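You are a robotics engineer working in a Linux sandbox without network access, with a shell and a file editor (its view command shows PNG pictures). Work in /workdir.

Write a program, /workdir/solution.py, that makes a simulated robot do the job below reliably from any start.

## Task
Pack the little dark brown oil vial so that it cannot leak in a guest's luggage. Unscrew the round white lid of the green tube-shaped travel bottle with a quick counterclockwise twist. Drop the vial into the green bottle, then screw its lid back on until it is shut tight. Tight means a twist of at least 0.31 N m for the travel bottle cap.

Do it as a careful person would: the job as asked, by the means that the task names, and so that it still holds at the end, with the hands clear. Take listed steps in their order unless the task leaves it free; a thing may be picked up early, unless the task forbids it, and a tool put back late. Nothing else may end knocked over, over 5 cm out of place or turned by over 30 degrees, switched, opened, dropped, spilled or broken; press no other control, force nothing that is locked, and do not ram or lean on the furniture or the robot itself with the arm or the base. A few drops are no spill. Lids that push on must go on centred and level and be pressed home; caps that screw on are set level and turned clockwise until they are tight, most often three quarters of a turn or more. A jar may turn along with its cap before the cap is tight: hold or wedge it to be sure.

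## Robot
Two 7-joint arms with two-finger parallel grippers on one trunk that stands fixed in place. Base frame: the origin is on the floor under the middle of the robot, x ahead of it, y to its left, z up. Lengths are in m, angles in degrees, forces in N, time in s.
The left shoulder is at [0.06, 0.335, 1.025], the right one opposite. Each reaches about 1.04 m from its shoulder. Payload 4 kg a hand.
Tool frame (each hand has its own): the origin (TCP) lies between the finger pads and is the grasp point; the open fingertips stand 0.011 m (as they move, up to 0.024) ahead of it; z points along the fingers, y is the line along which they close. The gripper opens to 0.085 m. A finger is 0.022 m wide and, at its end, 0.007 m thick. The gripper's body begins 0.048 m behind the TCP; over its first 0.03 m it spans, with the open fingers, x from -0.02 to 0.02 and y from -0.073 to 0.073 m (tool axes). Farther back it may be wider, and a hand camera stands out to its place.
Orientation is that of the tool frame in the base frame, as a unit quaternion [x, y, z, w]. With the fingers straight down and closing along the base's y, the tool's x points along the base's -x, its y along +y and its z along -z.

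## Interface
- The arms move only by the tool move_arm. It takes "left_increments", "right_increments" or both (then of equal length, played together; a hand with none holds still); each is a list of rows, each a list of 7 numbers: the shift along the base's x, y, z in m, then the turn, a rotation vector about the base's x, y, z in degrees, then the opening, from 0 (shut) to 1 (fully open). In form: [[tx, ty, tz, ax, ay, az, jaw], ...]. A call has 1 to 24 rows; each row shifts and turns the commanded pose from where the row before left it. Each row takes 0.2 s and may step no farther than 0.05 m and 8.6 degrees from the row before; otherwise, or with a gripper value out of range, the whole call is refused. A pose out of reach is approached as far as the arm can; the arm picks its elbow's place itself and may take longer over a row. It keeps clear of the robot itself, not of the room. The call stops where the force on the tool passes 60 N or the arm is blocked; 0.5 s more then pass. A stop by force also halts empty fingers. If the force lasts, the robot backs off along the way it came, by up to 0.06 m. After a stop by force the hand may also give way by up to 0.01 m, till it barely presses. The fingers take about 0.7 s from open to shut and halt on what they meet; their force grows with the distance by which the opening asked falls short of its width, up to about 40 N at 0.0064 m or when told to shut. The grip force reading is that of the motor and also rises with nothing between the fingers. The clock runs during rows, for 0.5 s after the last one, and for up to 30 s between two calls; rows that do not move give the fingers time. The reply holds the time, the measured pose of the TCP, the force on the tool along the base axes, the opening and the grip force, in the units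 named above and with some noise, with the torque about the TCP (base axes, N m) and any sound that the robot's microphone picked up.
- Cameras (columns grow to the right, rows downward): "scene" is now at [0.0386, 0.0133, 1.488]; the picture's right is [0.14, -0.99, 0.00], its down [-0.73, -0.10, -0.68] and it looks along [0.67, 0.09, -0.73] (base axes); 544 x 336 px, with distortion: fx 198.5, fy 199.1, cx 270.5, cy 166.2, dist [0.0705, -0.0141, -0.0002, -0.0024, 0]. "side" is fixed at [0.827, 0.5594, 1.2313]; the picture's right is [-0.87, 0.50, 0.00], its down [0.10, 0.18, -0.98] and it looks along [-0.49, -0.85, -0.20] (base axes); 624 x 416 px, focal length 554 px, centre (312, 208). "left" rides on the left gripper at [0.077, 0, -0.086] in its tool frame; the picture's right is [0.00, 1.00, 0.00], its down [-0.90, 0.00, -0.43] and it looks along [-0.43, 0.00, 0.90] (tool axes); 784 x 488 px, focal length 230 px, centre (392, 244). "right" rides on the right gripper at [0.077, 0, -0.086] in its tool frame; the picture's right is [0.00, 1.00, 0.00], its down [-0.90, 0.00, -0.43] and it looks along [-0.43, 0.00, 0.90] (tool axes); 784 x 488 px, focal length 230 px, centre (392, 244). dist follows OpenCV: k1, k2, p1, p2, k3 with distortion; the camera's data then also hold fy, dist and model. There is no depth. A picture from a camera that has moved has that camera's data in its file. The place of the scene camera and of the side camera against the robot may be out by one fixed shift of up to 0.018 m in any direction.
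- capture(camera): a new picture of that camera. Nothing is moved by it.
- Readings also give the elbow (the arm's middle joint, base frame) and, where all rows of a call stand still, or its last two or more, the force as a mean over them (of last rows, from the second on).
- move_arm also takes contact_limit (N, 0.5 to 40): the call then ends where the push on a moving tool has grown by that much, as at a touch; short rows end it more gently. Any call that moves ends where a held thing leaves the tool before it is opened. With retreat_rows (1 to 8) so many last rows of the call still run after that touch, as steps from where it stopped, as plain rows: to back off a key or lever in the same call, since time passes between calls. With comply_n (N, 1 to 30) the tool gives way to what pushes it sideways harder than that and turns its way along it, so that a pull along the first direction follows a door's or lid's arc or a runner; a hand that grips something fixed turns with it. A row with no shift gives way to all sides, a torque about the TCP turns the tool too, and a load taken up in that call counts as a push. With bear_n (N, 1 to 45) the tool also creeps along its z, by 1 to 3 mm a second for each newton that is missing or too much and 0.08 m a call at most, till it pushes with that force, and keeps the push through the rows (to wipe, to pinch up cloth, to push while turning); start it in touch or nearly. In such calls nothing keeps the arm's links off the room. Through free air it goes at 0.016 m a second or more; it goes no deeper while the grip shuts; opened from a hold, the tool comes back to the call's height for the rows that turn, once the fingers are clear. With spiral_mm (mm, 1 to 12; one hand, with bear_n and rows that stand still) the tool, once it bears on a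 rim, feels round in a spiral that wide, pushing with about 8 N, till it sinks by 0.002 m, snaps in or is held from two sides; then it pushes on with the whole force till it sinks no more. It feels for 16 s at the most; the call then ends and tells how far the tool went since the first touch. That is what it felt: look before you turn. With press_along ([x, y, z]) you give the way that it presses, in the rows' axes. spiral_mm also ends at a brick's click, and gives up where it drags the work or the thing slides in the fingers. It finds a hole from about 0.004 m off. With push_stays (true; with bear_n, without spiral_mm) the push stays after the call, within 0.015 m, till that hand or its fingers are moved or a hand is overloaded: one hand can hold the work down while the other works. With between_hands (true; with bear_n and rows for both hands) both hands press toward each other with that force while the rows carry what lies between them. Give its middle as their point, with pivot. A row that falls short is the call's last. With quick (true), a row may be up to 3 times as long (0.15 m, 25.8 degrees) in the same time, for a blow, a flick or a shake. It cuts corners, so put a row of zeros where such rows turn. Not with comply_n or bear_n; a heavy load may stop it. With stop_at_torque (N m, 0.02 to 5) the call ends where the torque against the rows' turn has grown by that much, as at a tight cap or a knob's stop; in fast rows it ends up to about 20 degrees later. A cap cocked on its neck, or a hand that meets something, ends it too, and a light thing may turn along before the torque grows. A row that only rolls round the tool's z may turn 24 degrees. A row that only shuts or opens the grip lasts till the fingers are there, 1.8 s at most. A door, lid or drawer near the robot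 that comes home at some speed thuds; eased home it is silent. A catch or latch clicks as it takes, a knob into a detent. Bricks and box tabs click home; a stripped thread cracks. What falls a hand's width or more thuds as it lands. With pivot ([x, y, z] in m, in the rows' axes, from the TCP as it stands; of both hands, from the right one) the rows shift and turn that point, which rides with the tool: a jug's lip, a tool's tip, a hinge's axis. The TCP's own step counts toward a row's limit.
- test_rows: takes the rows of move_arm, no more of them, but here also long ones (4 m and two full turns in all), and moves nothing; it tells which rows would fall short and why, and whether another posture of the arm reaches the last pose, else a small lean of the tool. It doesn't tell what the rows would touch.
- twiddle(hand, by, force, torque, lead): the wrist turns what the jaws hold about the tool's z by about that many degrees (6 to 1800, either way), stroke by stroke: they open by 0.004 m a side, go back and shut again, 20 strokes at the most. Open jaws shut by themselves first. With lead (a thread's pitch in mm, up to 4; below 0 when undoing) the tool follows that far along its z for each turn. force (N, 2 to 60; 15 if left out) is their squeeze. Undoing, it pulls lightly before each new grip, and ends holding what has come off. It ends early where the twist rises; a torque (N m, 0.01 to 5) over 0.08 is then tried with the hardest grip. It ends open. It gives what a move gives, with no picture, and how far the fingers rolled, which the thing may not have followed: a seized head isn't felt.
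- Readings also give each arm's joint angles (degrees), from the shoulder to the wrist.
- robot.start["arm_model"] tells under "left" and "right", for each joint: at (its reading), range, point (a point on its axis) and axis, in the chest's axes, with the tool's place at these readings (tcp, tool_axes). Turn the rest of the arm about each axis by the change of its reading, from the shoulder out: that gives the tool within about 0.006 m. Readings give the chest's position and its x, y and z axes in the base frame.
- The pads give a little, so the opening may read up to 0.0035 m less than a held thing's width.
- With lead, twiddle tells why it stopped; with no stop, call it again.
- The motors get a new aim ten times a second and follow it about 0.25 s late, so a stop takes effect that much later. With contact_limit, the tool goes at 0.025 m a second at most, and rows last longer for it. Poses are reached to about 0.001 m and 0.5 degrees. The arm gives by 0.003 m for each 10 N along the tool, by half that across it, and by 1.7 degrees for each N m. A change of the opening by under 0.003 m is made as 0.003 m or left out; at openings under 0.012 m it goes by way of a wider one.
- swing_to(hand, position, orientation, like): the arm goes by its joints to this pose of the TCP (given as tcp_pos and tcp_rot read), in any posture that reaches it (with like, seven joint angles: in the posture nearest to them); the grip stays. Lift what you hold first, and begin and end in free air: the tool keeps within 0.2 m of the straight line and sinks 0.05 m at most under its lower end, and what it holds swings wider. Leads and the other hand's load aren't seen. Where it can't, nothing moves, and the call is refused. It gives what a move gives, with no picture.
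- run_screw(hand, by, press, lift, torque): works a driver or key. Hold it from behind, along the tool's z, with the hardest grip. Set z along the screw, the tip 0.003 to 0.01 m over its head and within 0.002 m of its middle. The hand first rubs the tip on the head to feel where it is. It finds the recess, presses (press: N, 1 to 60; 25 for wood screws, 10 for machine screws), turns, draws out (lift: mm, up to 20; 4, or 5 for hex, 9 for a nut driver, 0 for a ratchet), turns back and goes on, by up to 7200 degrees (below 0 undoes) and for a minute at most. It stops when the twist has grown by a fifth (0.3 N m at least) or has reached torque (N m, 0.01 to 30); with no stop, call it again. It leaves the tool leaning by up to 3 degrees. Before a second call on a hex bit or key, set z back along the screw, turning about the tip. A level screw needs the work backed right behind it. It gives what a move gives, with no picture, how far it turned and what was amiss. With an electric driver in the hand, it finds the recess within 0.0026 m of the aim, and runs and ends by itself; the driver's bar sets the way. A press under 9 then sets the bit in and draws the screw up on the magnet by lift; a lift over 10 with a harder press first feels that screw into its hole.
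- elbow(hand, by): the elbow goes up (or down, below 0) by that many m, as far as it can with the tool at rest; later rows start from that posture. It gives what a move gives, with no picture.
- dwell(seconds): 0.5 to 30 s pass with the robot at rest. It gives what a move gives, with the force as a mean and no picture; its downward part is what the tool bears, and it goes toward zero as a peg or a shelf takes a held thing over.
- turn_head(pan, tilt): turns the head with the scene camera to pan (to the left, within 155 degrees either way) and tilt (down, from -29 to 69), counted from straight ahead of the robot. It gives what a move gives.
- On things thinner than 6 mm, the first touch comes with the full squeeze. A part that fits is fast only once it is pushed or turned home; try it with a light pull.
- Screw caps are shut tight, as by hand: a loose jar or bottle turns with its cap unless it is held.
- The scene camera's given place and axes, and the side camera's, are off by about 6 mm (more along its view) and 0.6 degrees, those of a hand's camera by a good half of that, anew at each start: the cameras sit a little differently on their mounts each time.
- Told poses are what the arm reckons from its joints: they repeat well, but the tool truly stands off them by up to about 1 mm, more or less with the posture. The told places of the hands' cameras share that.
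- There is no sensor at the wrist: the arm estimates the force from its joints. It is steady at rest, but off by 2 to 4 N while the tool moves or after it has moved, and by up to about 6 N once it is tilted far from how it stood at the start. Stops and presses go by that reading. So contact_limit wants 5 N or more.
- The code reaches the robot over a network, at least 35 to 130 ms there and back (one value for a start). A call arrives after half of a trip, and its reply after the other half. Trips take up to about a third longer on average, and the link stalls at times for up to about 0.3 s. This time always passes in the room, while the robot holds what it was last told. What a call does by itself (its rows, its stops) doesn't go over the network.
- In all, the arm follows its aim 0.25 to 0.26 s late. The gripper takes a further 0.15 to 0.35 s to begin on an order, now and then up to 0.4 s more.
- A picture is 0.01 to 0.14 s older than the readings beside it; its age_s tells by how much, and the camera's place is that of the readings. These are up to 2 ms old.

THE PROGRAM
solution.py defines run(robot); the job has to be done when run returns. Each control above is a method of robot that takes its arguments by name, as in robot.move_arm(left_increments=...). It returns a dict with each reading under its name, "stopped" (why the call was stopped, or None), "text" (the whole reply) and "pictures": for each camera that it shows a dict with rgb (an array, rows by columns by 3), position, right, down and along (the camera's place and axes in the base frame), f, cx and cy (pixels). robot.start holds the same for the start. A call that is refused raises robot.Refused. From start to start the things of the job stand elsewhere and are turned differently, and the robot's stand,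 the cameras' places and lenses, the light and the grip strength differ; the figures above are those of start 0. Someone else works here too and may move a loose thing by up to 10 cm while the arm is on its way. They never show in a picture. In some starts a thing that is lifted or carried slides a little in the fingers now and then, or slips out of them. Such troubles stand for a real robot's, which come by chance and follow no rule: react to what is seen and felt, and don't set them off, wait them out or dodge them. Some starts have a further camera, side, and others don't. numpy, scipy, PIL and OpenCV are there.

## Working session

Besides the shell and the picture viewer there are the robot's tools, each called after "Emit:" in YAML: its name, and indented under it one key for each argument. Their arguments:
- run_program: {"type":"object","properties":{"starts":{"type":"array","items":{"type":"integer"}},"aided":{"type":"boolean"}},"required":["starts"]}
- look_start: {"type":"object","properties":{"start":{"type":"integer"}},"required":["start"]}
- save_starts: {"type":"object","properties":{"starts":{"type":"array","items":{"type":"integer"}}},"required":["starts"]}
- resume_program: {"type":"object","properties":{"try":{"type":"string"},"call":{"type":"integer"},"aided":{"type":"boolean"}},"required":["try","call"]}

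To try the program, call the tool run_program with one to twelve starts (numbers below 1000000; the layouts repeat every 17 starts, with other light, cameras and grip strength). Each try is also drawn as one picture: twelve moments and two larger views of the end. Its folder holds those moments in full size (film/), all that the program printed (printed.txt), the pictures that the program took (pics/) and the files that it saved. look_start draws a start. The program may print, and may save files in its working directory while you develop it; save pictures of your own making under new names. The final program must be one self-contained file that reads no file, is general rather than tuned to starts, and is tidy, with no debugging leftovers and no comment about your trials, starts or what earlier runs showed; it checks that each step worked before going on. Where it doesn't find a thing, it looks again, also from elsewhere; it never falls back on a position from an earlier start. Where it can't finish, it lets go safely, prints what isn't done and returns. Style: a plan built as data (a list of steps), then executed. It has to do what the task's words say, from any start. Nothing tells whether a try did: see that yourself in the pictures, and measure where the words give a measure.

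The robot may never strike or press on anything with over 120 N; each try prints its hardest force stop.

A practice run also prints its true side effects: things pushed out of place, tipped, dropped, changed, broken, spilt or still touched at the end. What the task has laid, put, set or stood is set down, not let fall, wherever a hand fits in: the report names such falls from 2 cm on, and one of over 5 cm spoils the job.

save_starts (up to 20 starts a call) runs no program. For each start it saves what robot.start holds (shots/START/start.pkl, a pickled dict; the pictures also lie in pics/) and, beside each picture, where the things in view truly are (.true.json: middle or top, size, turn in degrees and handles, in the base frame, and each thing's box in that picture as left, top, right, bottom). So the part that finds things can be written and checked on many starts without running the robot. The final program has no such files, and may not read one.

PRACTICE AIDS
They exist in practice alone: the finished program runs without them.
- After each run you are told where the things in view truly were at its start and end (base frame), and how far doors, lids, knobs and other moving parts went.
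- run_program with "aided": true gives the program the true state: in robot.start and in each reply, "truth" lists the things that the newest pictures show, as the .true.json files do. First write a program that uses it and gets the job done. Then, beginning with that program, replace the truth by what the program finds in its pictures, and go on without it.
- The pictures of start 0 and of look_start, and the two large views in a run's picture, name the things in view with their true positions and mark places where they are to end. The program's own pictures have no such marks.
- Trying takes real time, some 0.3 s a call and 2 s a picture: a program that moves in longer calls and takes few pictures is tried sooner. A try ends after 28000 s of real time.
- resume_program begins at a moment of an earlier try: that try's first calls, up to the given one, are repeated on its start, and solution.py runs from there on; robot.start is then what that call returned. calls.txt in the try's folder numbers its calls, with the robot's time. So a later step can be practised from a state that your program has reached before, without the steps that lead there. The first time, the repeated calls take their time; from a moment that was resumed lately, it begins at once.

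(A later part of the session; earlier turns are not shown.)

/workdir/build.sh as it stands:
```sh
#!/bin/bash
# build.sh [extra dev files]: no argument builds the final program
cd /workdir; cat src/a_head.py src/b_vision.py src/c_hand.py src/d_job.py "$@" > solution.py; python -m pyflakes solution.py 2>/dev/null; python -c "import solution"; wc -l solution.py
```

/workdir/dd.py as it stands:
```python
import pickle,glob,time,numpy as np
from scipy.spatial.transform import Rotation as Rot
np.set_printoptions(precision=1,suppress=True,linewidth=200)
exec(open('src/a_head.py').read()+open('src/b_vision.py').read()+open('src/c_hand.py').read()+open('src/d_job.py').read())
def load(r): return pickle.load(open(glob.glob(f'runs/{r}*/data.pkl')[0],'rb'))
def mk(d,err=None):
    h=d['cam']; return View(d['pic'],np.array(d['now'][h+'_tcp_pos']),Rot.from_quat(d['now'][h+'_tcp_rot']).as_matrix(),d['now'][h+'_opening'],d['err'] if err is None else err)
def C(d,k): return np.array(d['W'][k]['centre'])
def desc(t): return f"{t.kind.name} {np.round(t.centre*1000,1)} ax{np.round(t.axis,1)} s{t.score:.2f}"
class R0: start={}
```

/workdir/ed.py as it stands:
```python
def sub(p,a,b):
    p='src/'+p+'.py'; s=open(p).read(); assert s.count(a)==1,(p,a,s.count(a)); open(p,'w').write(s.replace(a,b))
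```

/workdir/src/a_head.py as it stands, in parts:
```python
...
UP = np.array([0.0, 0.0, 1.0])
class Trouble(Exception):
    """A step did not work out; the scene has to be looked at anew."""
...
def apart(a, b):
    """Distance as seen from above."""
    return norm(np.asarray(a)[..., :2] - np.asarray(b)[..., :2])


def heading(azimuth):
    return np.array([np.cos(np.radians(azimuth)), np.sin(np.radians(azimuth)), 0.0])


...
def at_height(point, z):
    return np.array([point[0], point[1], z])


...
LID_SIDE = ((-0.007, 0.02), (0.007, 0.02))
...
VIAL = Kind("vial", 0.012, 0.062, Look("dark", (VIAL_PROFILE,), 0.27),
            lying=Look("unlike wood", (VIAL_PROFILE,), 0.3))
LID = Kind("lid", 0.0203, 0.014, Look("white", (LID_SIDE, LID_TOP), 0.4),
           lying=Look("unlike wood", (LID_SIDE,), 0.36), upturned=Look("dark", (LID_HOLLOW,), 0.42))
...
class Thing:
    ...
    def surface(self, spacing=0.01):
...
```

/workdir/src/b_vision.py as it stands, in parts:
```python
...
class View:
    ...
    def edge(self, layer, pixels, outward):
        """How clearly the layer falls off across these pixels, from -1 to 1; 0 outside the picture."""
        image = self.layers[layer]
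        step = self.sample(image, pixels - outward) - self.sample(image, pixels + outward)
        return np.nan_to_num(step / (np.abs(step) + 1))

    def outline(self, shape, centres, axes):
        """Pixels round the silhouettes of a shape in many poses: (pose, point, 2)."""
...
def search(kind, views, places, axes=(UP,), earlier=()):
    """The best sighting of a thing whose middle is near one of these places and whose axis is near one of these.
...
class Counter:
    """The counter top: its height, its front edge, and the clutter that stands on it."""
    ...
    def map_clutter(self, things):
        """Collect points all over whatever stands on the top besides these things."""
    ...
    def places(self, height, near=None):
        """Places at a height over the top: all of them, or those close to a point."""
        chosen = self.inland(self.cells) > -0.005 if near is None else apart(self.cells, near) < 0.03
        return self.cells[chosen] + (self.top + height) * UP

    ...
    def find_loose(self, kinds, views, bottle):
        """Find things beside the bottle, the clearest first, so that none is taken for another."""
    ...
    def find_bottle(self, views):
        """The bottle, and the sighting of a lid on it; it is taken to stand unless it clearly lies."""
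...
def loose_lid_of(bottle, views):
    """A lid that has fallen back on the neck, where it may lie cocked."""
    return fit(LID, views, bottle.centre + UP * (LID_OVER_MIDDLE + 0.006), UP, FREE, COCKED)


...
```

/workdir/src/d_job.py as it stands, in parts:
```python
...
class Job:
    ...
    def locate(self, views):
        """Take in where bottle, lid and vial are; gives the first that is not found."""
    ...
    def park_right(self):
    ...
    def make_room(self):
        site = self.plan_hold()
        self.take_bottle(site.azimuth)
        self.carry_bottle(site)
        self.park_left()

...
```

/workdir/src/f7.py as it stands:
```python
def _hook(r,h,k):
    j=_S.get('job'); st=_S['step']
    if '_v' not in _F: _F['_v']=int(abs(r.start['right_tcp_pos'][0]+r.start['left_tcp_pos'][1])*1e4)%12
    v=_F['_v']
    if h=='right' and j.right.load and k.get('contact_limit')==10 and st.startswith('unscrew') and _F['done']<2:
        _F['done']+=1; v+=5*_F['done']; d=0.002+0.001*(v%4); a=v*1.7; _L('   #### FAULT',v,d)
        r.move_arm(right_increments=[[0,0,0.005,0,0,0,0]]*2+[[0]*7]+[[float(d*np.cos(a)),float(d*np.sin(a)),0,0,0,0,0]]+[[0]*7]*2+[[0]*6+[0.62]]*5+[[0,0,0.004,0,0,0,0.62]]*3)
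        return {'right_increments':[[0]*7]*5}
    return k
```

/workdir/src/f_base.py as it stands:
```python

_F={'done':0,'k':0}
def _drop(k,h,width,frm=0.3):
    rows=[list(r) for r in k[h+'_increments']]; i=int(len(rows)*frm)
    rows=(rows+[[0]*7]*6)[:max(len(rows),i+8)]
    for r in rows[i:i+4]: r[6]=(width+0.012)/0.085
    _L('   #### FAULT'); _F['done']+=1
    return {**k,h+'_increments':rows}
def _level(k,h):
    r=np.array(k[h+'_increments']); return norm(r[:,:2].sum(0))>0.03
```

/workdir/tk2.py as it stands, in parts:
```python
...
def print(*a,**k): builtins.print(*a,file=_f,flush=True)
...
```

Emit:
run_program:
  starts: [47,36,20,11,44]
  aided: true

```text
start 47: the program ran to its end; ended at 449 s after 216 calls; force stops 0; side effects: none; picture: runs/040_start47/film.png
truly, at the start (base frame, m): travel bottle middle [0.519, 0.002, 0.908], turned -26.0 degrees; lavender oil vial middle [0.508, -0.117, 0.891], turned -162.0 degrees; travel bottle cap middle [0.519, 0.002, 0.953], turned -26.0 degrees; travel bottle cap middle [0.703, 0.03, 0.953], turned 90.0 degrees; alarm test key middle [0.595, 0.386, 0.896], slid to -0.0 (shut 0.0, open 0.003); travel bottle middle [0.703, 0.03, 0.908], turned 90.0 degrees; travel bottle cap middle [0.703, -0.04, 0.953], turned 90.0 degrees; smoke alarm middle [0.61, 0.4, 0.877], turned -100.0 degrees; travel bottle middle [0.703, -0.04, 0.908], turned 90.0 degrees
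truly, at the end (base frame, m): travel bottle middle [0.517, 0.01, 0.908], turned -28.0 degrees; lavender oil vial middle [0.517, 0.009, 0.895], turned 167.0 degrees; alarm test key middle [0.595, 0.386, 0.896], slid to -0.0 (shut 0.0, open 0.003); smoke alarm middle [0.61, 0.4, 0.877], turned -100.0 degrees; travel bottle cap middle [0.517, 0.01, 0.953], turned -152.0 degrees; plain soap round middle [0.78, -0.27, 0.869], turned 90.0 degrees; travel bottle cap middle [0.703, -0.04, 0.953], turned 90.0 degrees; plain soap round middle [0.795, -0.21, 0.869], turned 90.0 degrees; card stand middle [0.819, -0.4, 0.871], turned 90.0 degrees; travel bottle middle [0.703, -0.04, 0.908], turned 90.0 degrees; plain soap round middle [0.78, -0.15, 0.869], turned 90.0 degrees; light bulb middle [0.84, 0.33, 0.907], turned 90.0 degrees; travel bottle cap middle [0.703, 0.03, 0.953], turned 90.0 degrees
truly, parts that move: alarm test key slides from 0 (shut) to 3 (open) mm: -0 at the start, -0 to -0 on the way, -0 at the end; spare cells drawer slides from 0 (shut) to 304 (open) mm: 0 at the start, 0 to 0 on the way, 0 at the end; shampoo refill pump slides from 0 (shut) to 16 (open) mm: -0 at the start, -0 to -0 on the way, -0 at the end; spare soaps drawer slides from 0 (shut) to 304 (open) mm: 0 at the start, 0 to 0 on the way, 0 at the end; cell test key slides from 0 (shut) to 3 (open) mm: -0 at the start, -0 to -0 on the way, -0 at the end; door keys drawer slides from 0 (shut) to 304 (open) mm: 0 at the start, 0 to 0 on the way, 0 at the end; soap press lever turns from 0 (shut) to 66 (open) degrees: -0 at the start, -0 to -0 on the way, -0 at the end; tap parts drawer slides from 0 (shut) to 304 (open) mm: 0 at the start, 0 to 0 on the way, 0 at the end
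Could not unscrew the lid: the lid slipped out of the right hand.
Could not stand up what has fallen: the lid is no longer where it was.
Done: the vial is in the bottle and the lid is tight.

start 36: the program ran to its end; ended at 430 s after 104 calls; force stops 0; side effects: travel bottle/cap tipped; picture: runs/040_start36/film.png
truly, at the start (base frame, m): travel bottle middle [0.669, 0.055, 0.908], turned -156.0 degrees; lavender oil vial middle [0.57, -0.164, 0.891], turned 88.0 degrees; travel bottle cap middle [0.669, 0.055, 0.953], turned -156.0 degrees; alarm test key middle [0.645, 0.386, 0.896], slid to -0.0 (shut 0.0, open 0.003); smoke alarm middle [0.66, 0.4, 0.877], turned -100.0 degrees
truly, at the end (base frame, m): travel bottle middle [0.601, -0.051, 0.908], turned -155.0 degrees; lavender oil vial middle [0.57, -0.164, 0.891], turned 88.0 degrees; alarm test key middle [0.645, 0.386, 0.896], slid to -0.0 (shut 0.0, open 0.003); smoke alarm middle [0.66, 0.4, 0.877], turned -100.0 degrees; plain soap round middle [0.83, -0.27, 0.869], turned 90.0 degrees
truly, parts that move: alarm test key slides from 0 (shut) to 3 (open) mm: -0 at the start, -0 to -0 on the way, -0 at the end; spare cells drawer slides from 0 (shut) to 304 (open) mm: 0 at the start, 0 to 0 on the way, 0 at the end; tap parts drawer slides from 0 (shut) to 304 (open) mm: 0 at the start, 0 to 0 on the way, 0 at the end; spare soaps drawer slides from 0 (shut) to 304 (open) mm: 0 at the start, 0 to 0 on the way, 0 at the end; cell test key slides from 0 (shut) to 3 (open) mm: -0 at the start, -0 to -0 on the way, -0 at the end
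Could not unscrew the lid: the lid slipped out of the right hand.
Could not find bottle, lid and vial: the lid is nowhere to be seen.
Could not find bottle, lid and vial: the lid is nowhere to be seen.
Could not find bottle, lid and vial: the lid is nowhere to be seen.
Could not find bottle, lid and vial: the lid is nowhere to be seen.
Could not find bottle, lid and vial: the lid is nowhere to be seen.
Not done: vial in the bottle, lid screwed back tight, final check.

start 20: the program ran to its end; ended at 420 s after 103 calls; force stops 0; side effects: travel bottle/cap tipped; picture: runs/040_start20/film.png
truly, at the start (base frame, m): travel bottle middle [0.56, -0.024, 0.908], turned 74.0 degrees; lavender oil vial middle [0.514, -0.182, 0.891], turned 9.0 degrees; travel bottle cap middle [0.56, -0.024, 0.953], turned 74.0 degrees; travel bottle cap middle [0.697, -0.09, 0.953], turned 90.0 degrees; travel bottle cap middle [0.697, -0.02, 0.953], turned 90.0 degrees; travel bottle middle [0.697, -0.09, 0.908], turned 90.0 degrees; travel bottle middle [0.697, -0.02, 0.908], turned 90.0 degrees
truly, at the end (base frame, m): travel bottle middle [0.6, -0.053, 0.908], turned 73.0 degrees; lavender oil vial middle [0.514, -0.182, 0.891], turned 9.0 degrees; alarm test key middle [0.645, 0.336, 0.896], slid to -0.0 (shut 0.0, open 0.003); smoke alarm middle [0.66, 0.35, 0.877], turned -100.0 degrees; travel bottle cap middle [0.697, -0.09, 0.953], turned 90.0 degrees; travel bottle middle [0.697, -0.09, 0.908], turned 90.0 degrees; travel bottle cap middle [0.697, -0.02, 0.953], turned 90.0 degrees; travel bottle cap middle [0.589, -0.026, 0.88], turned 26.0 degrees; plain soap round middle [0.83, -0.32, 0.869], turned 90.0 degrees; travel bottle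 middle [0.697, -0.02, 0.908], turned 90.0 degrees
truly, parts that move: alarm test key slides from 0 (shut) to 3 (open) mm: -0 at the start, -0 to -0 on the way, -0 at the end; spare cells drawer slides from 0 (shut) to 304 (open) mm: 0 at the start, 0 to 0 on the way, 0 at the end; shampoo refill pump slides from 0 (shut) to 16 (open) mm: -0 at the start, -0 to -0 on the way, -0 at the end; conditioner refill pump slides from 0 (shut) to 16 (open) mm: -0 at the start, -0 to -0 on the way, -0 at the end; spare soaps drawer slides from 0 (shut) to 304 (open) mm: 0 at the start, 0 to 0 on the way, 0 at the end
Could not unscrew the lid: the lid slipped out of the right hand.
Could not find bottle, lid and vial: the lid is nowhere to be seen.
Could not find bottle, lid and vial: the lid is nowhere to be seen.
Could not find bottle, lid and vial: the lid is nowhere to be seen.
Could not find bottle, lid and vial: the lid is nowhere to be seen.
Could not find bottle, lid and vial: the lid is nowhere to be seen.
Not done: vial in the bottle, lid screwed back tight, final check.

start 11: the program ran to its end; ended at 417 s after 209 calls; force stops 0; side effects: none; picture: runs/040_start11/film.png
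truly, at the start (base frame, m): travel bottle middle [0.56, 0.052, 0.908], turned -157.0 degrees; lavender oil vial middle [0.585, -0.065, 0.891], turned -124.0 degrees; travel bottle cap middle [0.56, 0.052, 0.953], turned -157.0 degrees; alarm test key middle [0.645, 0.436, 0.896], slid to -0.0 (shut 0.0, open 0.003); travel bottle cap middle [0.752, 0.08, 0.953], turned 90.0 degrees; smoke alarm middle [0.66, 0.45, 0.877], turned -100.0 degrees; travel bottle middle [0.752, 0.08, 0.908], turned 90.0 degrees; travel bottle cap middle [0.752, 0.01, 0.953], turned 90.0 degrees
truly, at the end (base frame, m): travel bottle middle [0.56, 0.052, 0.908], turned -161.0 degrees; lavender oil vial middle [0.56, 0.052, 0.895], turned -116.0 degrees; alarm test key middle [0.645, 0.436, 0.896], slid to -0.0 (shut 0.0, open 0.003); smoke alarm middle [0.66, 0.45, 0.877], turned -100.0 degrees; travel bottle cap middle [0.56, 0.052, 0.953], turned -129.0 degrees; travel bottle cap middle [0.752, 0.08, 0.953], turned 90.0 degrees; plain soap round middle [0.83, -0.22, 0.869], turned 90.0 degrees
truly, parts that move: alarm test key slides from 0 (shut) to 3 (open) mm: -0 at the start, -0 to -0 on the way, -0 at the end; spare cells drawer slides from 0 (shut) to 304 (open) mm: 0 at the start, 0 to 0 on the way, 0 at the end; spare soaps drawer slides from 0 (shut) to 304 (open) mm: 0 at the start, 0 to 0 on the way, 0 at the end; door keys drawer slides from 0 (shut) to 304 (open) mm: 0 at the start, 0 to 0 on the way, 0 at the end; cell test key slides from 0 (shut) to 3 (open) mm: -0 at the start, -0 to -0 on the way, -0 at the end
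Could not unscrew the lid: the lid slipped out of the right hand.
Could not stand up what has fallen: the lid is no longer where it was.
Could not stand up what has fallen: the lid is no longer where it was.
Could not stand up what has fallen: the lid is no longer where it was.
Could not stand up what has fallen: the lid is no longer where it was.
Done: the vial is in the bottle and the lid is tight.

start 44: the program ran to its end; ended at 327 s after 166 calls; force stops 0; side effects: none; picture: runs/040_start44/film.png
truly, at the start (base frame, m): travel bottle middle [0.538, 0.119, 0.908], turned 35.0 degrees; lavender oil vial middle [0.538, -0.086, 0.891], turned 167.0 degrees; travel bottle cap middle [0.538, 0.119, 0.953], turned 35.0 degrees; travel bottle cap middle [0.76, -0.04, 0.953], turned 90.0 degrees; alarm test key middle [0.645, 0.386, 0.896], slid to -0.0 (shut 0.0, open 0.003); travel bottle cap middle [0.76, 0.03, 0.953], turned 90.0 degrees; travel bottle middle [0.76, -0.04, 0.908], turned 90.0 degrees; smoke alarm middle [0.66, 0.4, 0.877], turned -100.0 degrees; travel bottle middle [0.76, 0.03, 0.908], turned 90.0 degrees
truly, at the end (base frame, m): travel bottle middle [0.538, 0.119, 0.908], turned 32.0 degrees; lavender oil vial middle [0.538, 0.118, 0.895], turned 160.0 degrees; alarm test key middle [0.645, 0.386, 0.896], slid to -0.0 (shut 0.0, open 0.003); travel bottle cap middle [0.538, 0.119, 0.953], turned 68.0 degrees; smoke alarm middle [0.66, 0.4, 0.877], turned -100.0 degrees; travel bottle cap middle [0.76, -0.04, 0.953], turned 90.0 degrees; plain soap round middle [0.83, -0.27, 0.869], turned 90.0 degrees
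truly, parts that move: alarm test key slides from 0 (shut) to 3 (open) mm: -0 at the start, -0 to -0 on the way, -0 at the end; spare cells drawer slides from 0 (shut) to 304 (open) mm: 0 at the start, 0 to 0 on the way, 0 at the end; tap parts drawer slides from 0 (shut) to 304 (open) mm: 0 at the start, 0 to 0 on the way, 0 at the end; spare soaps drawer slides from 0 (shut) to 304 (open) mm: 0 at the start, 0 to 0 on the way, 0 at the end
Could not unscrew the lid: the lid slipped out of the right hand.
Could not unscrew the lid: the lid slipped out of the right hand.
Done: the vial is in the bottle and the lid is tight.
```

```bash
cd /workdir; for s in 11 44; do python sl.py 040_start$s | cut -c1-300 | sed -n '6,26p'; done; python sl.py 040_start20 | sed -n '6,9p' | cut -c1-200; cat > t32.py <<'E'
exec(open('dd.py').read())
from PIL import Image
rows=[]
for r in ('040_start20','040_start36'):
    D=load(r); idx=[i for i,d in enumerate(D) if d['tag'].startswith('find')][3:9]
    print(r,idx,[ (D[i]['W']['lid']['centre'],D[i]['W']['lid']['tilt']) for i in idx])
    ims=[cv2.resize(D[i]['pic']['rgb'],None,fx=.66,fy=.66,interpolation=cv2.INTER_AREA) for i in idx]
    rows+= [np.hstack(ims[:3]),np.hstack(ims[3:])]
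Image.fromarray(np.vstack(rows)).save('v/lost.png')
E
python t32.py
```

```text
== unscrew the 
   #### FAULT 6 0.004 
   !! TROUBLE the lid slipped out of the right hand 
== find bottle [14] b[560,29].53e0,0,0t0 v[585,-66].54e0,0,-1t0 l[536,-19][0.6,0.8,0].49e0,-1,-1t90 
== stand up wh az51 t90 [15] l[0.4,0.9,0].55e0,-2,-1t90 
   !! TROUBLE the lid is no longer where it was 
== find bottle [19] b[560,29].52e0,0,0t0 v[585,-66].55e0,0,-1t0 l[535,-19][0.6,0.8,0].51e-1,-1,-1t90 
== stand up wh az50 t90 [20] l[0.4,0.9,0].55e0,-2,-1t90 
   !! TROUBLE the lid is no longer where it was 
== find bottle [24] b[560,29].52e0,0,0t0 v[584,-66].54e0,0,-1t0 l[535,-19][0.6,0.8,-0].49e-1,-1,-1t90 
== stand up wh az51 t90 [25] l[0.4,0.9,0].56e0,-2,-1t90 
   !! TROUBLE the lid is no longer where it was 
== find bottle [29] b[560,29].52e0,0,0t0 v[585,-66].54e0,0,-1t0 l[535,-19][0.6,0.8,0].49e-1,-1,-1t90 
== stand up wh az50 t90 [30] l[0.4,0.9,0].56e1,-2,-1t90 
   !! TROUBLE the lid is no longer where it was 
== find bottle [34] b[560,29].52e0,0,0t0 v[584,-66].55e0,0,-1t0 l[535,-19][0.6,0.8,0].52e-1,-1,-1t90 
== stand up wh az50 t90 [35] l[0.3,0.9,0].54e1,-3,-1t90 [36] l[0.6,0.8,0].36e0,-1,-1t90 [37] l[0.1,1,0].65e0,0,-1t90 [38] l[0.2,1,0].65e0,-1,-1t90 [41] b[560,29].57e0,0,0t0 l[597,-311].62e1,-1,-1t0 v[585,-66].55e0,0,-1t0 
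== hold the bo 
== drop the vi az177 t90 [44] v.50e0,0,-1t0 [45] v.57e1,0,-1t0 
== set the lid az153 t90 [47] l.76e0,1,-1t0 [48] l.73e0,0,-1t0 rise 3.2 
== screw the l 
== unscrew the 
   #### FAULT 8 0.002 
   !! TROUBLE the lid slipped out of the right hand 
== find bottle [14] b[569,9].46e-2,0,0t0 v[536,-84].58e-2,2,0t0 
== hold the bo 
== unscrew the 
   #### FAULT 13 0.003 
   !! TROUBLE the lid slipped out of the right hand 
== find bottle [21] b[569,9].44e0,0,0t0 v[536,-84].59e-2,2,0t0 
== hold the bo 
== unscrew the 
== lay the lid 
== drop the vi az178 t90 [26] v.60e-1,1,0t0 [27] v.59e-1,1,0t0 
== set the lid az172 t90 [29] l.75e0,1,0t0 [30] l.71e0,1,0t0 rise 3.1 
== screw the l 
== put the bot 
== check the r [37] b[536,119].35e-2,0,0t0 
== unscrew the 
   #### FAULT 5 0.003 
   !! TROUBLE the lid slipped out of the right hand 
== find bottle [14] missing=lid [15] missing=lid [16] missing=lid [17] missing=lid 
040_start20 [12, 13, 14, 15, 16, 17] [([0.589, -0.026, 0.88], 90), ([0.589, -0.026, 0.88], 90), ([0.589, -0.026, 0.88], 90), ([0.589, -0.026, 0.88], 90), ([0.589, -0.026, 0.88], 90), ([0.589, -0.026, 0.88], 90)]
040_start36 [12, 13, 14, 15, 16, 17] [([0.943, 0.197, 0.867], 180), ([0.943, 0.197, 0.867], 180), ([0.943, 0.197, 0.867], 180), ([0.943, 0.197, 0.867], 180), ([0.943, 0.197, 0.867], 180), ([0.943, 0.197, 0.867], 180)]
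```

View /workdir/v/lost.png

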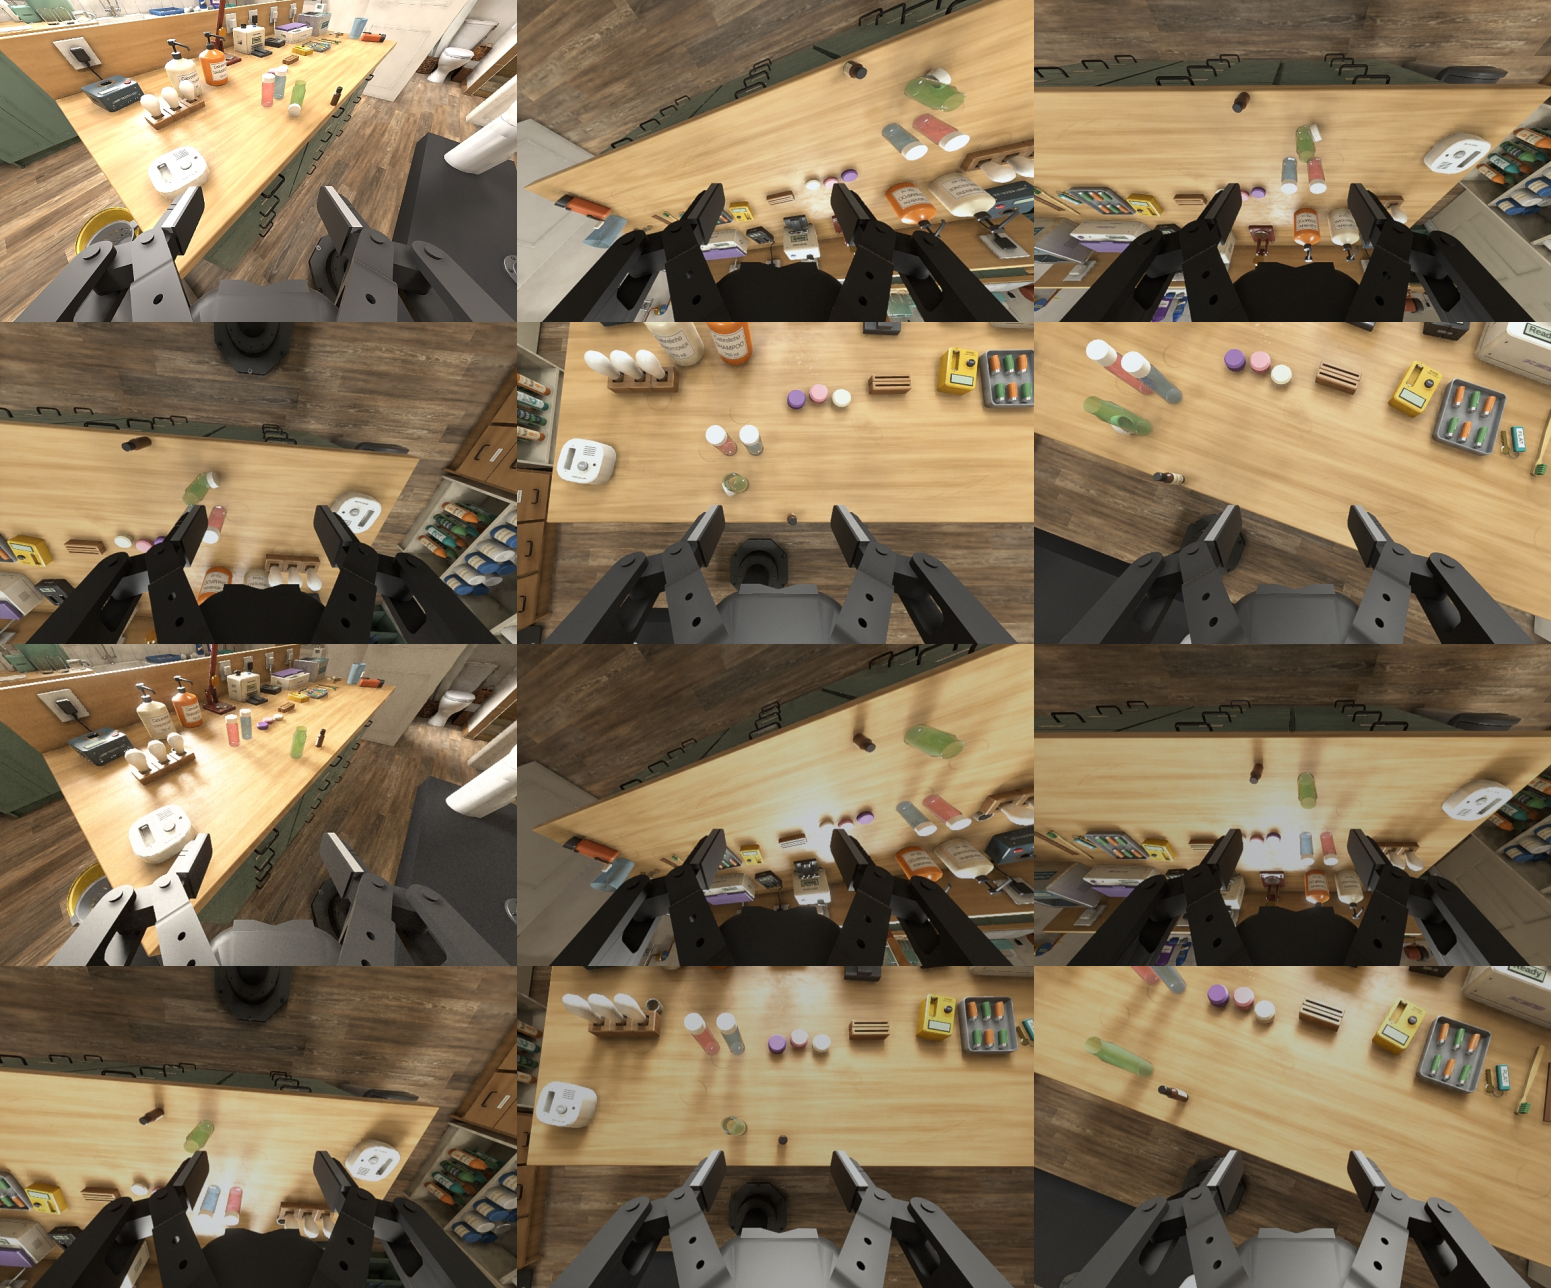

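```bash
cd /workdir; cat > t33.py <<'E'
exec(open('dd.py').read())
from PIL import Image
for r in ('040_start20','040_start36'):
    D=load(r); F=[d for d in D if d['tag'].startswith('find')]
    v0=[mk(d) for d in F[:3]]; c=Counter(v0,0.86); b,l=c.find_bottle(v0); lo=c.find_loose([VIAL],v0,b); c.map_clutter([b,*lo.values()])
    for n in (3,4,5,6):
        vs=[mk(d) for d in F[3:3+n]]; b,l=c.find_bottle(vs); lo=c.find_loose([LID,VIAL],vs,b)
        print(r,n,desc(lo[LID]),'| level %.2f cocked %.2f'%(l.score,loose_lid_of(b,vs).score))
D=load('040_start11'); ims=[]
for i in (15,16):
    d=D[i]; v=mk(d); t=search(LID,[v],Counter.places(c,0.0203,near=C(d,'lid')),[heading(53)]); print(desc(t),d['W']['lid'])
    im=d['pic']['rgb'].copy()
    for p in v.outline(LID_SIDE,t.centre[None],t.axis[None])[0]: cv2.circle(im,tuple(map(int,p)),1,(255,0,0),-1)
    ims.append(im)
Image.fromarray(np.hstack(ims)).save('v/edge.png')
E
python t33.py
```

```text
040_start20 3 lid [585.3 -24.  880.3] ax[ 0.4 -0.9  0. ] s0.23 | level 0.05 cocked 0.10
040_start20 4 lid [789.2 -46.  867. ] ax[0. 0. 1.] s0.33 | level 0.05 cocked 0.10
040_start20 5 lid [789.2 -46.  867. ] ax[0. 0. 1.] s0.33 | level 0.12 cocked 0.11
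040_start20 6 lid [739.7  12.5 867. ] ax[0. 0. 1.] s0.35 | level 0.12 cocked 0.11
040_start36 3 lid [ 806.5 -131.1  867. ] ax[ 0.  0. -1.] s0.22 | level 0.07 cocked 0.10
040_start36 4 lid [866.2 -48.7 880.3] ax[ 1.  -0.1  0. ] s0.21 | level 0.07 cocked 0.08
040_start36 5 lid [945.2 196.  867. ] ax[ 0.  0. -1.] s0.34 | level 0.08 cocked 0.12
040_start36 6 lid [945.2 196.  867. ] ax[ 0.  0. -1.] s0.34 | level 0.09 cocked 0.12
lid [536.2 -19.4 880.3] ax[0.4 0.9 0. ] s0.55 {'name': 'travel bottle cap', 'centre': [0.536, -0.018, 0.88], 'size': [0.041, 0.04, 0.014], 'yaw': 145.0, 'tilt': 90, 'foot_top_z': [0.853, 0.908]}
lid [536.4 -18.2 880.3] ax[0.6 0.8 0. ] s0.35 {'name': 'travel bottle cap', 'centre': [0.536, -0.018, 0.88], 'size': [0.041, 0.04, 0.014], 'yaw': 145.0, 'tilt': 90, 'foot_top_z': [0.853, 0.908]}
```

View /workdir/v/edge.png

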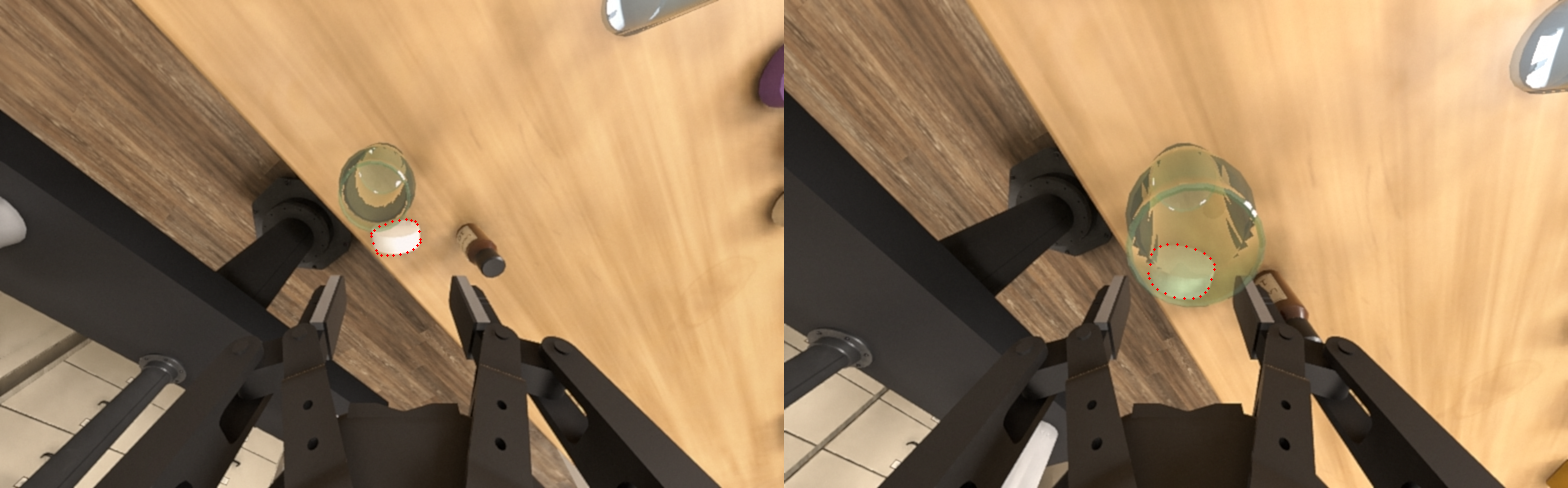

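```bash
cd /workdir; python - <<'E'
from ed import sub
sub('d_job','''                missing = self.locate(views)
                if not missing:
                    self.park_right()
                    return
        raise Trouble(f"the {missing.name} is nowhere to be seen")
''','''                missing = self.locate(views)
                if not missing:
                    break
        self.park_right()
        if missing in (LID, VIAL) and self.opened:  # it may have fallen against the bottle, which then hides it
            self.loose[missing] = Thing(missing, at_height(self.bottle.centre, self.counter.top), UP)
            self.make_room()
        if missing:
            raise Trouble(f"the {missing.name} is nowhere to be seen")
''')
sub('d_job','''        return not self.bottle.lying and any(apart(thing.surface(), self.bottle.centre).min() < 0.036
                                             for thing in self.loose.values())
''','''        return not self.bottle.lying and any(
            apart(thing.surface(), self.bottle.centre).min() < (0.07 if thing.lying else 0.036)
            for thing in self.loose.values())
''')
E
./build.sh src/z_dev.py src/f_base.py src/f7.py; rm -f runs/040*/data.pkl
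```

```text
1321 solution.py
```

Emit:
run_program:
  starts: [20,11,47,25,40,31]
  aided: true

```text
start 20: the program ran to its end; ended at 333 s after 166 calls; force stops 0; side effects: none; picture: runs/041_start20/film.png
truly, at the start (base frame, m): travel bottle middle [0.56, -0.024, 0.908], turned 74.0 degrees; lavender oil vial middle [0.514, -0.182, 0.891], turned 9.0 degrees; travel bottle cap middle [0.56, -0.024, 0.953], turned 74.0 degrees; travel bottle cap middle [0.697, -0.09, 0.953], turned 90.0 degrees; travel bottle cap middle [0.697, -0.02, 0.953], turned 90.0 degrees; travel bottle middle [0.697, -0.09, 0.908], turned 90.0 degrees; travel bottle middle [0.697, -0.02, 0.908], turned 90.0 degrees
truly, at the end (base frame, m): travel bottle middle [0.56, -0.024, 0.908], turned 70.0 degrees; lavender oil vial middle [0.562, -0.023, 0.895], turned 6.0 degrees; alarm test key middle [0.645, 0.336, 0.896], slid to -0.0 (shut 0.0, open 0.003); smoke alarm middle [0.66, 0.35, 0.877], turned -100.0 degrees; travel bottle cap middle [0.697, -0.09, 0.953], turned 90.0 degrees; travel bottle cap middle [0.56, -0.024, 0.953], turned 114.0 degrees; travel bottle middle [0.697, -0.09, 0.908], turned 90.0 degrees; travel bottle cap middle [0.697, -0.02, 0.953], turned 90.0 degrees; plain soap round middle [0.83, -0.32, 0.869], turned 90.0 degrees; travel bottle middle [0.697, -0.02, 0.908], turned 90.0 degrees
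truly, parts that move: alarm test key slides from 0 (shut) to 3 (open) mm: -0 at the start, -0 to -0 on the way, -0 at the end; spare cells drawer slides from 0 (shut) to 304 (open) mm: 0 at the start, 0 to 0 on the way, 0 at the end; shampoo refill pump slides from 0 (shut) to 16 (open) mm: -0 at the start, -0 to -0 on the way, -0 at the end; conditioner refill pump slides from 0 (shut) to 16 (open) mm: -0 at the start, -0 to -0 on the way, -0 at the end; spare soaps drawer slides from 0 (shut) to 304 (open) mm: 0 at the start, 0 to 0 on the way, 0 at the end
Could not unscrew the lid: the lid slipped out of the right hand.
Could not unscrew the lid: the lid slipped out of the right hand.
Done: the vial is in the bottle and the lid is tight.

start 11: the program ran to its end; ended at 343 s after 185 calls; force stops 0; side effects: none; picture: runs/041_start11/film.png
truly, at the start (base frame, m): travel bottle middle [0.56, 0.052, 0.908], turned -157.0 degrees; lavender oil vial middle [0.585, -0.065, 0.891], turned -124.0 degrees; travel bottle cap middle [0.56, 0.052, 0.953], turned -157.0 degrees; alarm test key middle [0.645, 0.436, 0.896], slid to -0.0 (shut 0.0, open 0.003); travel bottle cap middle [0.752, 0.08, 0.953], turned 90.0 degrees; smoke alarm middle [0.66, 0.45, 0.877], turned -100.0 degrees; travel bottle middle [0.752, 0.08, 0.908], turned 90.0 degrees; travel bottle cap middle [0.752, 0.01, 0.953], turned 90.0 degrees
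truly, at the end (base frame, m): travel bottle middle [0.561, 0.05, 0.908], turned -160.0 degrees; lavender oil vial middle [0.56, 0.052, 0.895], turned -121.0 degrees; alarm test key middle [0.645, 0.436, 0.896], slid to -0.0 (shut 0.0, open 0.003); smoke alarm middle [0.66, 0.45, 0.877], turned -100.0 degrees; travel bottle cap middle [0.561, 0.05, 0.953], turned -20.0 degrees; plain soap round middle [0.83, -0.22, 0.869], turned 90.0 degrees; travel bottle cap middle [0.752, 0.08, 0.953], turned 90.0 degrees
truly, parts that move: alarm test key slides from 0 (shut) to 3 (open) mm: -0 at the start, -0 to -0 on the way, -0 at the end; spare cells drawer slides from 0 (shut) to 304 (open) mm: 0 at the start, 0 to 0 on the way, 0 at the end; spare soaps drawer slides from 0 (shut) to 304 (open) mm: 0 at the start, 0 to 0 on the way, 0 at the end; door keys drawer slides from 0 (shut) to 304 (open) mm: 0 at the start, 0 to 0 on the way, 0 at the end; cell test key slides from 0 (shut) to 3 (open) mm: -0 at the start, -0 to -0 on the way, -0 at the end
Could not unscrew the lid: the lid slipped out of the right hand.
Done: the vial is in the bottle and the lid is tight.

start 47: the program ran to its end; ended at 342 s after 170 calls; force stops 0; side effects: none; picture: runs/041_start47/film.png
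truly, at the start (base frame, m): travel bottle middle [0.519, 0.002, 0.908], turned -26.0 degrees; lavender oil vial middle [0.508, -0.117, 0.891], turned -162.0 degrees; travel bottle cap middle [0.519, 0.002, 0.953], turned -26.0 degrees; travel bottle cap middle [0.703, 0.03, 0.953], turned 90.0 degrees; alarm test key middle [0.595, 0.386, 0.896], slid to -0.0 (shut 0.0, open 0.003); travel bottle middle [0.703, 0.03, 0.908], turned 90.0 degrees; travel bottle cap middle [0.703, -0.04, 0.953], turned 90.0 degrees; smoke alarm middle [0.61, 0.4, 0.877], turned -100.0 degrees; travel bottle middle [0.703, -0.04, 0.908], turned 90.0 degrees
truly, at the end (base frame, m): travel bottle middle [0.518, 0.003, 0.908], turned -25.0 degrees; lavender oil vial middle [0.518, 0.003, 0.895], turned -160.0 degrees; alarm test key middle [0.595, 0.386, 0.896], slid to -0.0 (shut 0.0, open 0.003); smoke alarm middle [0.61, 0.4, 0.877], turned -100.0 degrees; travel bottle cap middle [0.518, 0.003, 0.953], turned -6.0 degrees; plain soap round middle [0.78, -0.27, 0.869], turned 90.0 degrees; travel bottle cap middle [0.703, -0.04, 0.953], turned 90.0 degrees; plain soap round middle [0.795, -0.21, 0.869], turned 90.0 degrees; card stand middle [0.819, -0.4, 0.871], turned 90.0 degrees; travel bottle middle [0.703, -0.04, 0.908], turned 90.0 degrees; plain soap round middle [0.78, -0.15, 0.869], turned 90.0 degrees; light bulb middle [0.84, 0.33, 0.907], turned 90.0 degrees; travel bottle cap middle [0.703, 0.03, 0.953], turned 90.0 degrees
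truly, parts that move: alarm test key slides from 0 (shut) to 3 (open) mm: -0 at the start, -0 to -0 on the way, -0 at the end; spare cells drawer slides from 0 (shut) to 304 (open) mm: 0 at the start, 0 to 0 on the way, 0 at the end; shampoo refill pump slides from 0 (shut) to 16 (open) mm: -0 at the start, -0 to -0 on the way, -0 at the end; spare soaps drawer slides from 0 (shut) to 304 (open) mm: 0 at the start, 0 to 0 on the way, 0 at the end
Could not unscrew the lid: the lid slipped out of the right hand.
Could not unscrew the lid: the lid slipped out of the right hand.
Done: the vial is in the bottle and the lid is tight.

start 25: the program ran to its end; ended at 334 s after 170 calls; force stops 0; side effects: none; picture: runs/041_start25/film.png
truly, at the start (base frame, m): travel bottle middle [0.677, -0.063, 0.908], turned -35.0 degrees; lavender oil vial middle [0.608, -0.249, 0.891], turned -23.0 degrees; travel bottle cap middle [0.677, -0.063, 0.953], turned -35.0 degrees; alarm test key middle [0.645, 0.336, 0.896], slid to -0.0 (shut 0.0, open 0.003)
truly, at the end (base frame, m): travel bottle middle [0.677, -0.062, 0.908], turned -34.0 degrees; lavender oil vial middle [0.676, -0.062, 0.895], turned -11.0 degrees; alarm test key middle [0.645, 0.336, 0.896], slid to -0.0 (shut 0.0, open 0.003); smoke alarm middle [0.66, 0.35, 0.877], turned -100.0 degrees; travel bottle cap middle [0.677, -0.062, 0.953], turned -94.0 degrees; travel bottle cap middle [0.771, -0.09, 0.953], turned 90.0 degrees; plain soap round middle [0.83, -0.32, 0.869], turned 90.0 degrees; travel bottle middle [0.771, -0.09, 0.908], turned 90.0 degrees
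truly, parts that move: alarm test key slides from 0 (shut) to 3 (open) mm: -0 at the start, -0 to -0 on the way, -0 at the end; spare cells drawer slides from 0 (shut) to 304 (open) mm: 0 at the start, 0 to 0 on the way, 0 at the end; shampoo refill pump slides from 0 (shut) to 16 (open) mm: -0 at the start, -0 to -0 on the way, -0 at the end; spare soaps drawer slides from 0 (shut) to 304 (open) mm: 0 at the start, 0 to 0 on the way, 0 at the end; door keys drawer slides from 0 (shut) to 304 (open) mm: 0 at the start, 0 to 0 on the way, 0 at the end; cell test key slides from 0 (shut) to 3 (open) mm: -0 at the start, -0 to -0 on the way, -0 at the end
Could not unscrew the lid: the lid slipped out of the right hand.
Done: the vial is in the bottle and the lid is tight.

start 40: the program ran to its end; ended at 256 s after 132 calls; force stops 0; side effects: none; picture: runs/041_start40/film.png
truly, at the start (base frame, m): travel bottle middle [0.563, 0.022, 0.908], turned -136.0 degrees; lavender oil vial middle [0.576, -0.039, 0.891], turned 174.0 degrees; travel bottle cap middle [0.563, 0.022, 0.953], turned -136.0 degrees; travel bottle cap middle [0.722, -0.04, 0.953], turned 90.0 degrees; travel bottle cap middle [0.722, 0.03, 0.953], turned 90.0 degrees; travel bottle middle [0.722, -0.04, 0.908], turned 90.0 degrees
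truly, at the end (base frame, m): travel bottle middle [0.562, 0.023, 0.908], turned -140.0 degrees; lavender oil vial middle [0.561, 0.024, 0.895], turned 167.0 degrees; alarm test key middle [0.645, 0.386, 0.896], slid to -0.0 (shut 0.0, open 0.003); smoke alarm middle [0.66, 0.4, 0.877], turned -100.0 degrees; travel bottle cap middle [0.562, 0.023, 0.953], turned 30.0 degrees; travel bottle cap middle [0.722, -0.04, 0.953], turned 90.0 degrees; plain soap round middle [0.83, -0.27, 0.869], turned 90.0 degrees; travel bottle middle [0.722, -0.04, 0.908], turned 90.0 degrees
truly, parts that move: alarm test key slides from 0 (shut) to 3 (open) mm: -0 at the start, -0 to -0 on the way, -0 at the end; shampoo refill pump slides from 0 (shut) to 16 (open) mm: -0 at the start, -0 to -0 on the way, -0 at the end; spare cells drawer slides from 0 (shut) to 304 (open) mm: 0 at the start, 0 to 0 on the way, 0 at the end; spare soaps drawer slides from 0 (shut) to 304 (open) mm: 0 at the start, 0 to 0 on the way, 0 at the end; door keys drawer slides from 0 (shut) to 304 (open) mm: 0 at the start, 0 to 0 on the way, 0 at the end; tap parts drawer slides from 0 (shut) to 304 (open) mm: 0 at the start, 0 to 0 on the way, 0 at the end
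Could not unscrew the lid: the lid slipped out of the right hand.
Done: the vial is in the bottle and the lid is tight.

start 31: the program ran to its end; ended at 433 s after 216 calls; force stops 0; side effects: none; picture: runs/041_start31/film.png
truly, at the start (base frame, m): travel bottle middle [0.704, 0.01, 0.908], turned -100.0 degrees; lavender oil vial middle [0.71, -0.245, 0.891], turned -77.0 degrees; travel bottle cap middle [0.704, 0.01, 0.953], turned -100.0 degrees
truly, at the end (base frame, m): travel bottle middle [0.702, 0.014, 0.908], turned -101.0 degrees; lavender oil vial middle [0.702, 0.014, 0.895], turned -109.0 degrees; alarm test key middle [0.645, 0.336, 0.896], slid to -0.0 (shut 0.0, open 0.003); smoke alarm middle [0.66, 0.35, 0.877], turned -100.0 degrees; plain soap round middle [0.83, -0.32, 0.869], turned 90.0 degrees; travel bottle cap middle [0.702, 0.014, 0.953], turned 40.0 degrees
truly, parts that move: alarm test key slides from 0 (shut) to 3 (open) mm: -0 at the start, -0 to -0 on the way, -0 at the end; spare cells drawer slides from 0 (shut) to 304 (open) mm: 0 at the start, 0 to 0 on the way, 0 at the end; soap press lever turns from 0 (shut) to 66 (open) degrees: -0 at the start, -0 to -0 on the way, -0 at the end; spare soaps drawer slides from 0 (shut) to 304 (open) mm: 0 at the start, 0 to 0 on the way, 0 at the end; door keys drawer slides from 0 (shut) to 304 (open) mm: 0 at the start, 0 to 0 on the way, 0 at the end; cell test key slides from 0 (shut) to 3 (open) mm: -0 at the start, -0 to -0 on the way, -0 at the end
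Could not unscrew the lid: the lid slipped out of the right hand.
Could not unscrew the lid: the lid slipped out of the right hand.
Could not stand up what has fallen: the lid is no longer where it was.
Done: the vial is in the bottle and the lid is tight.
```

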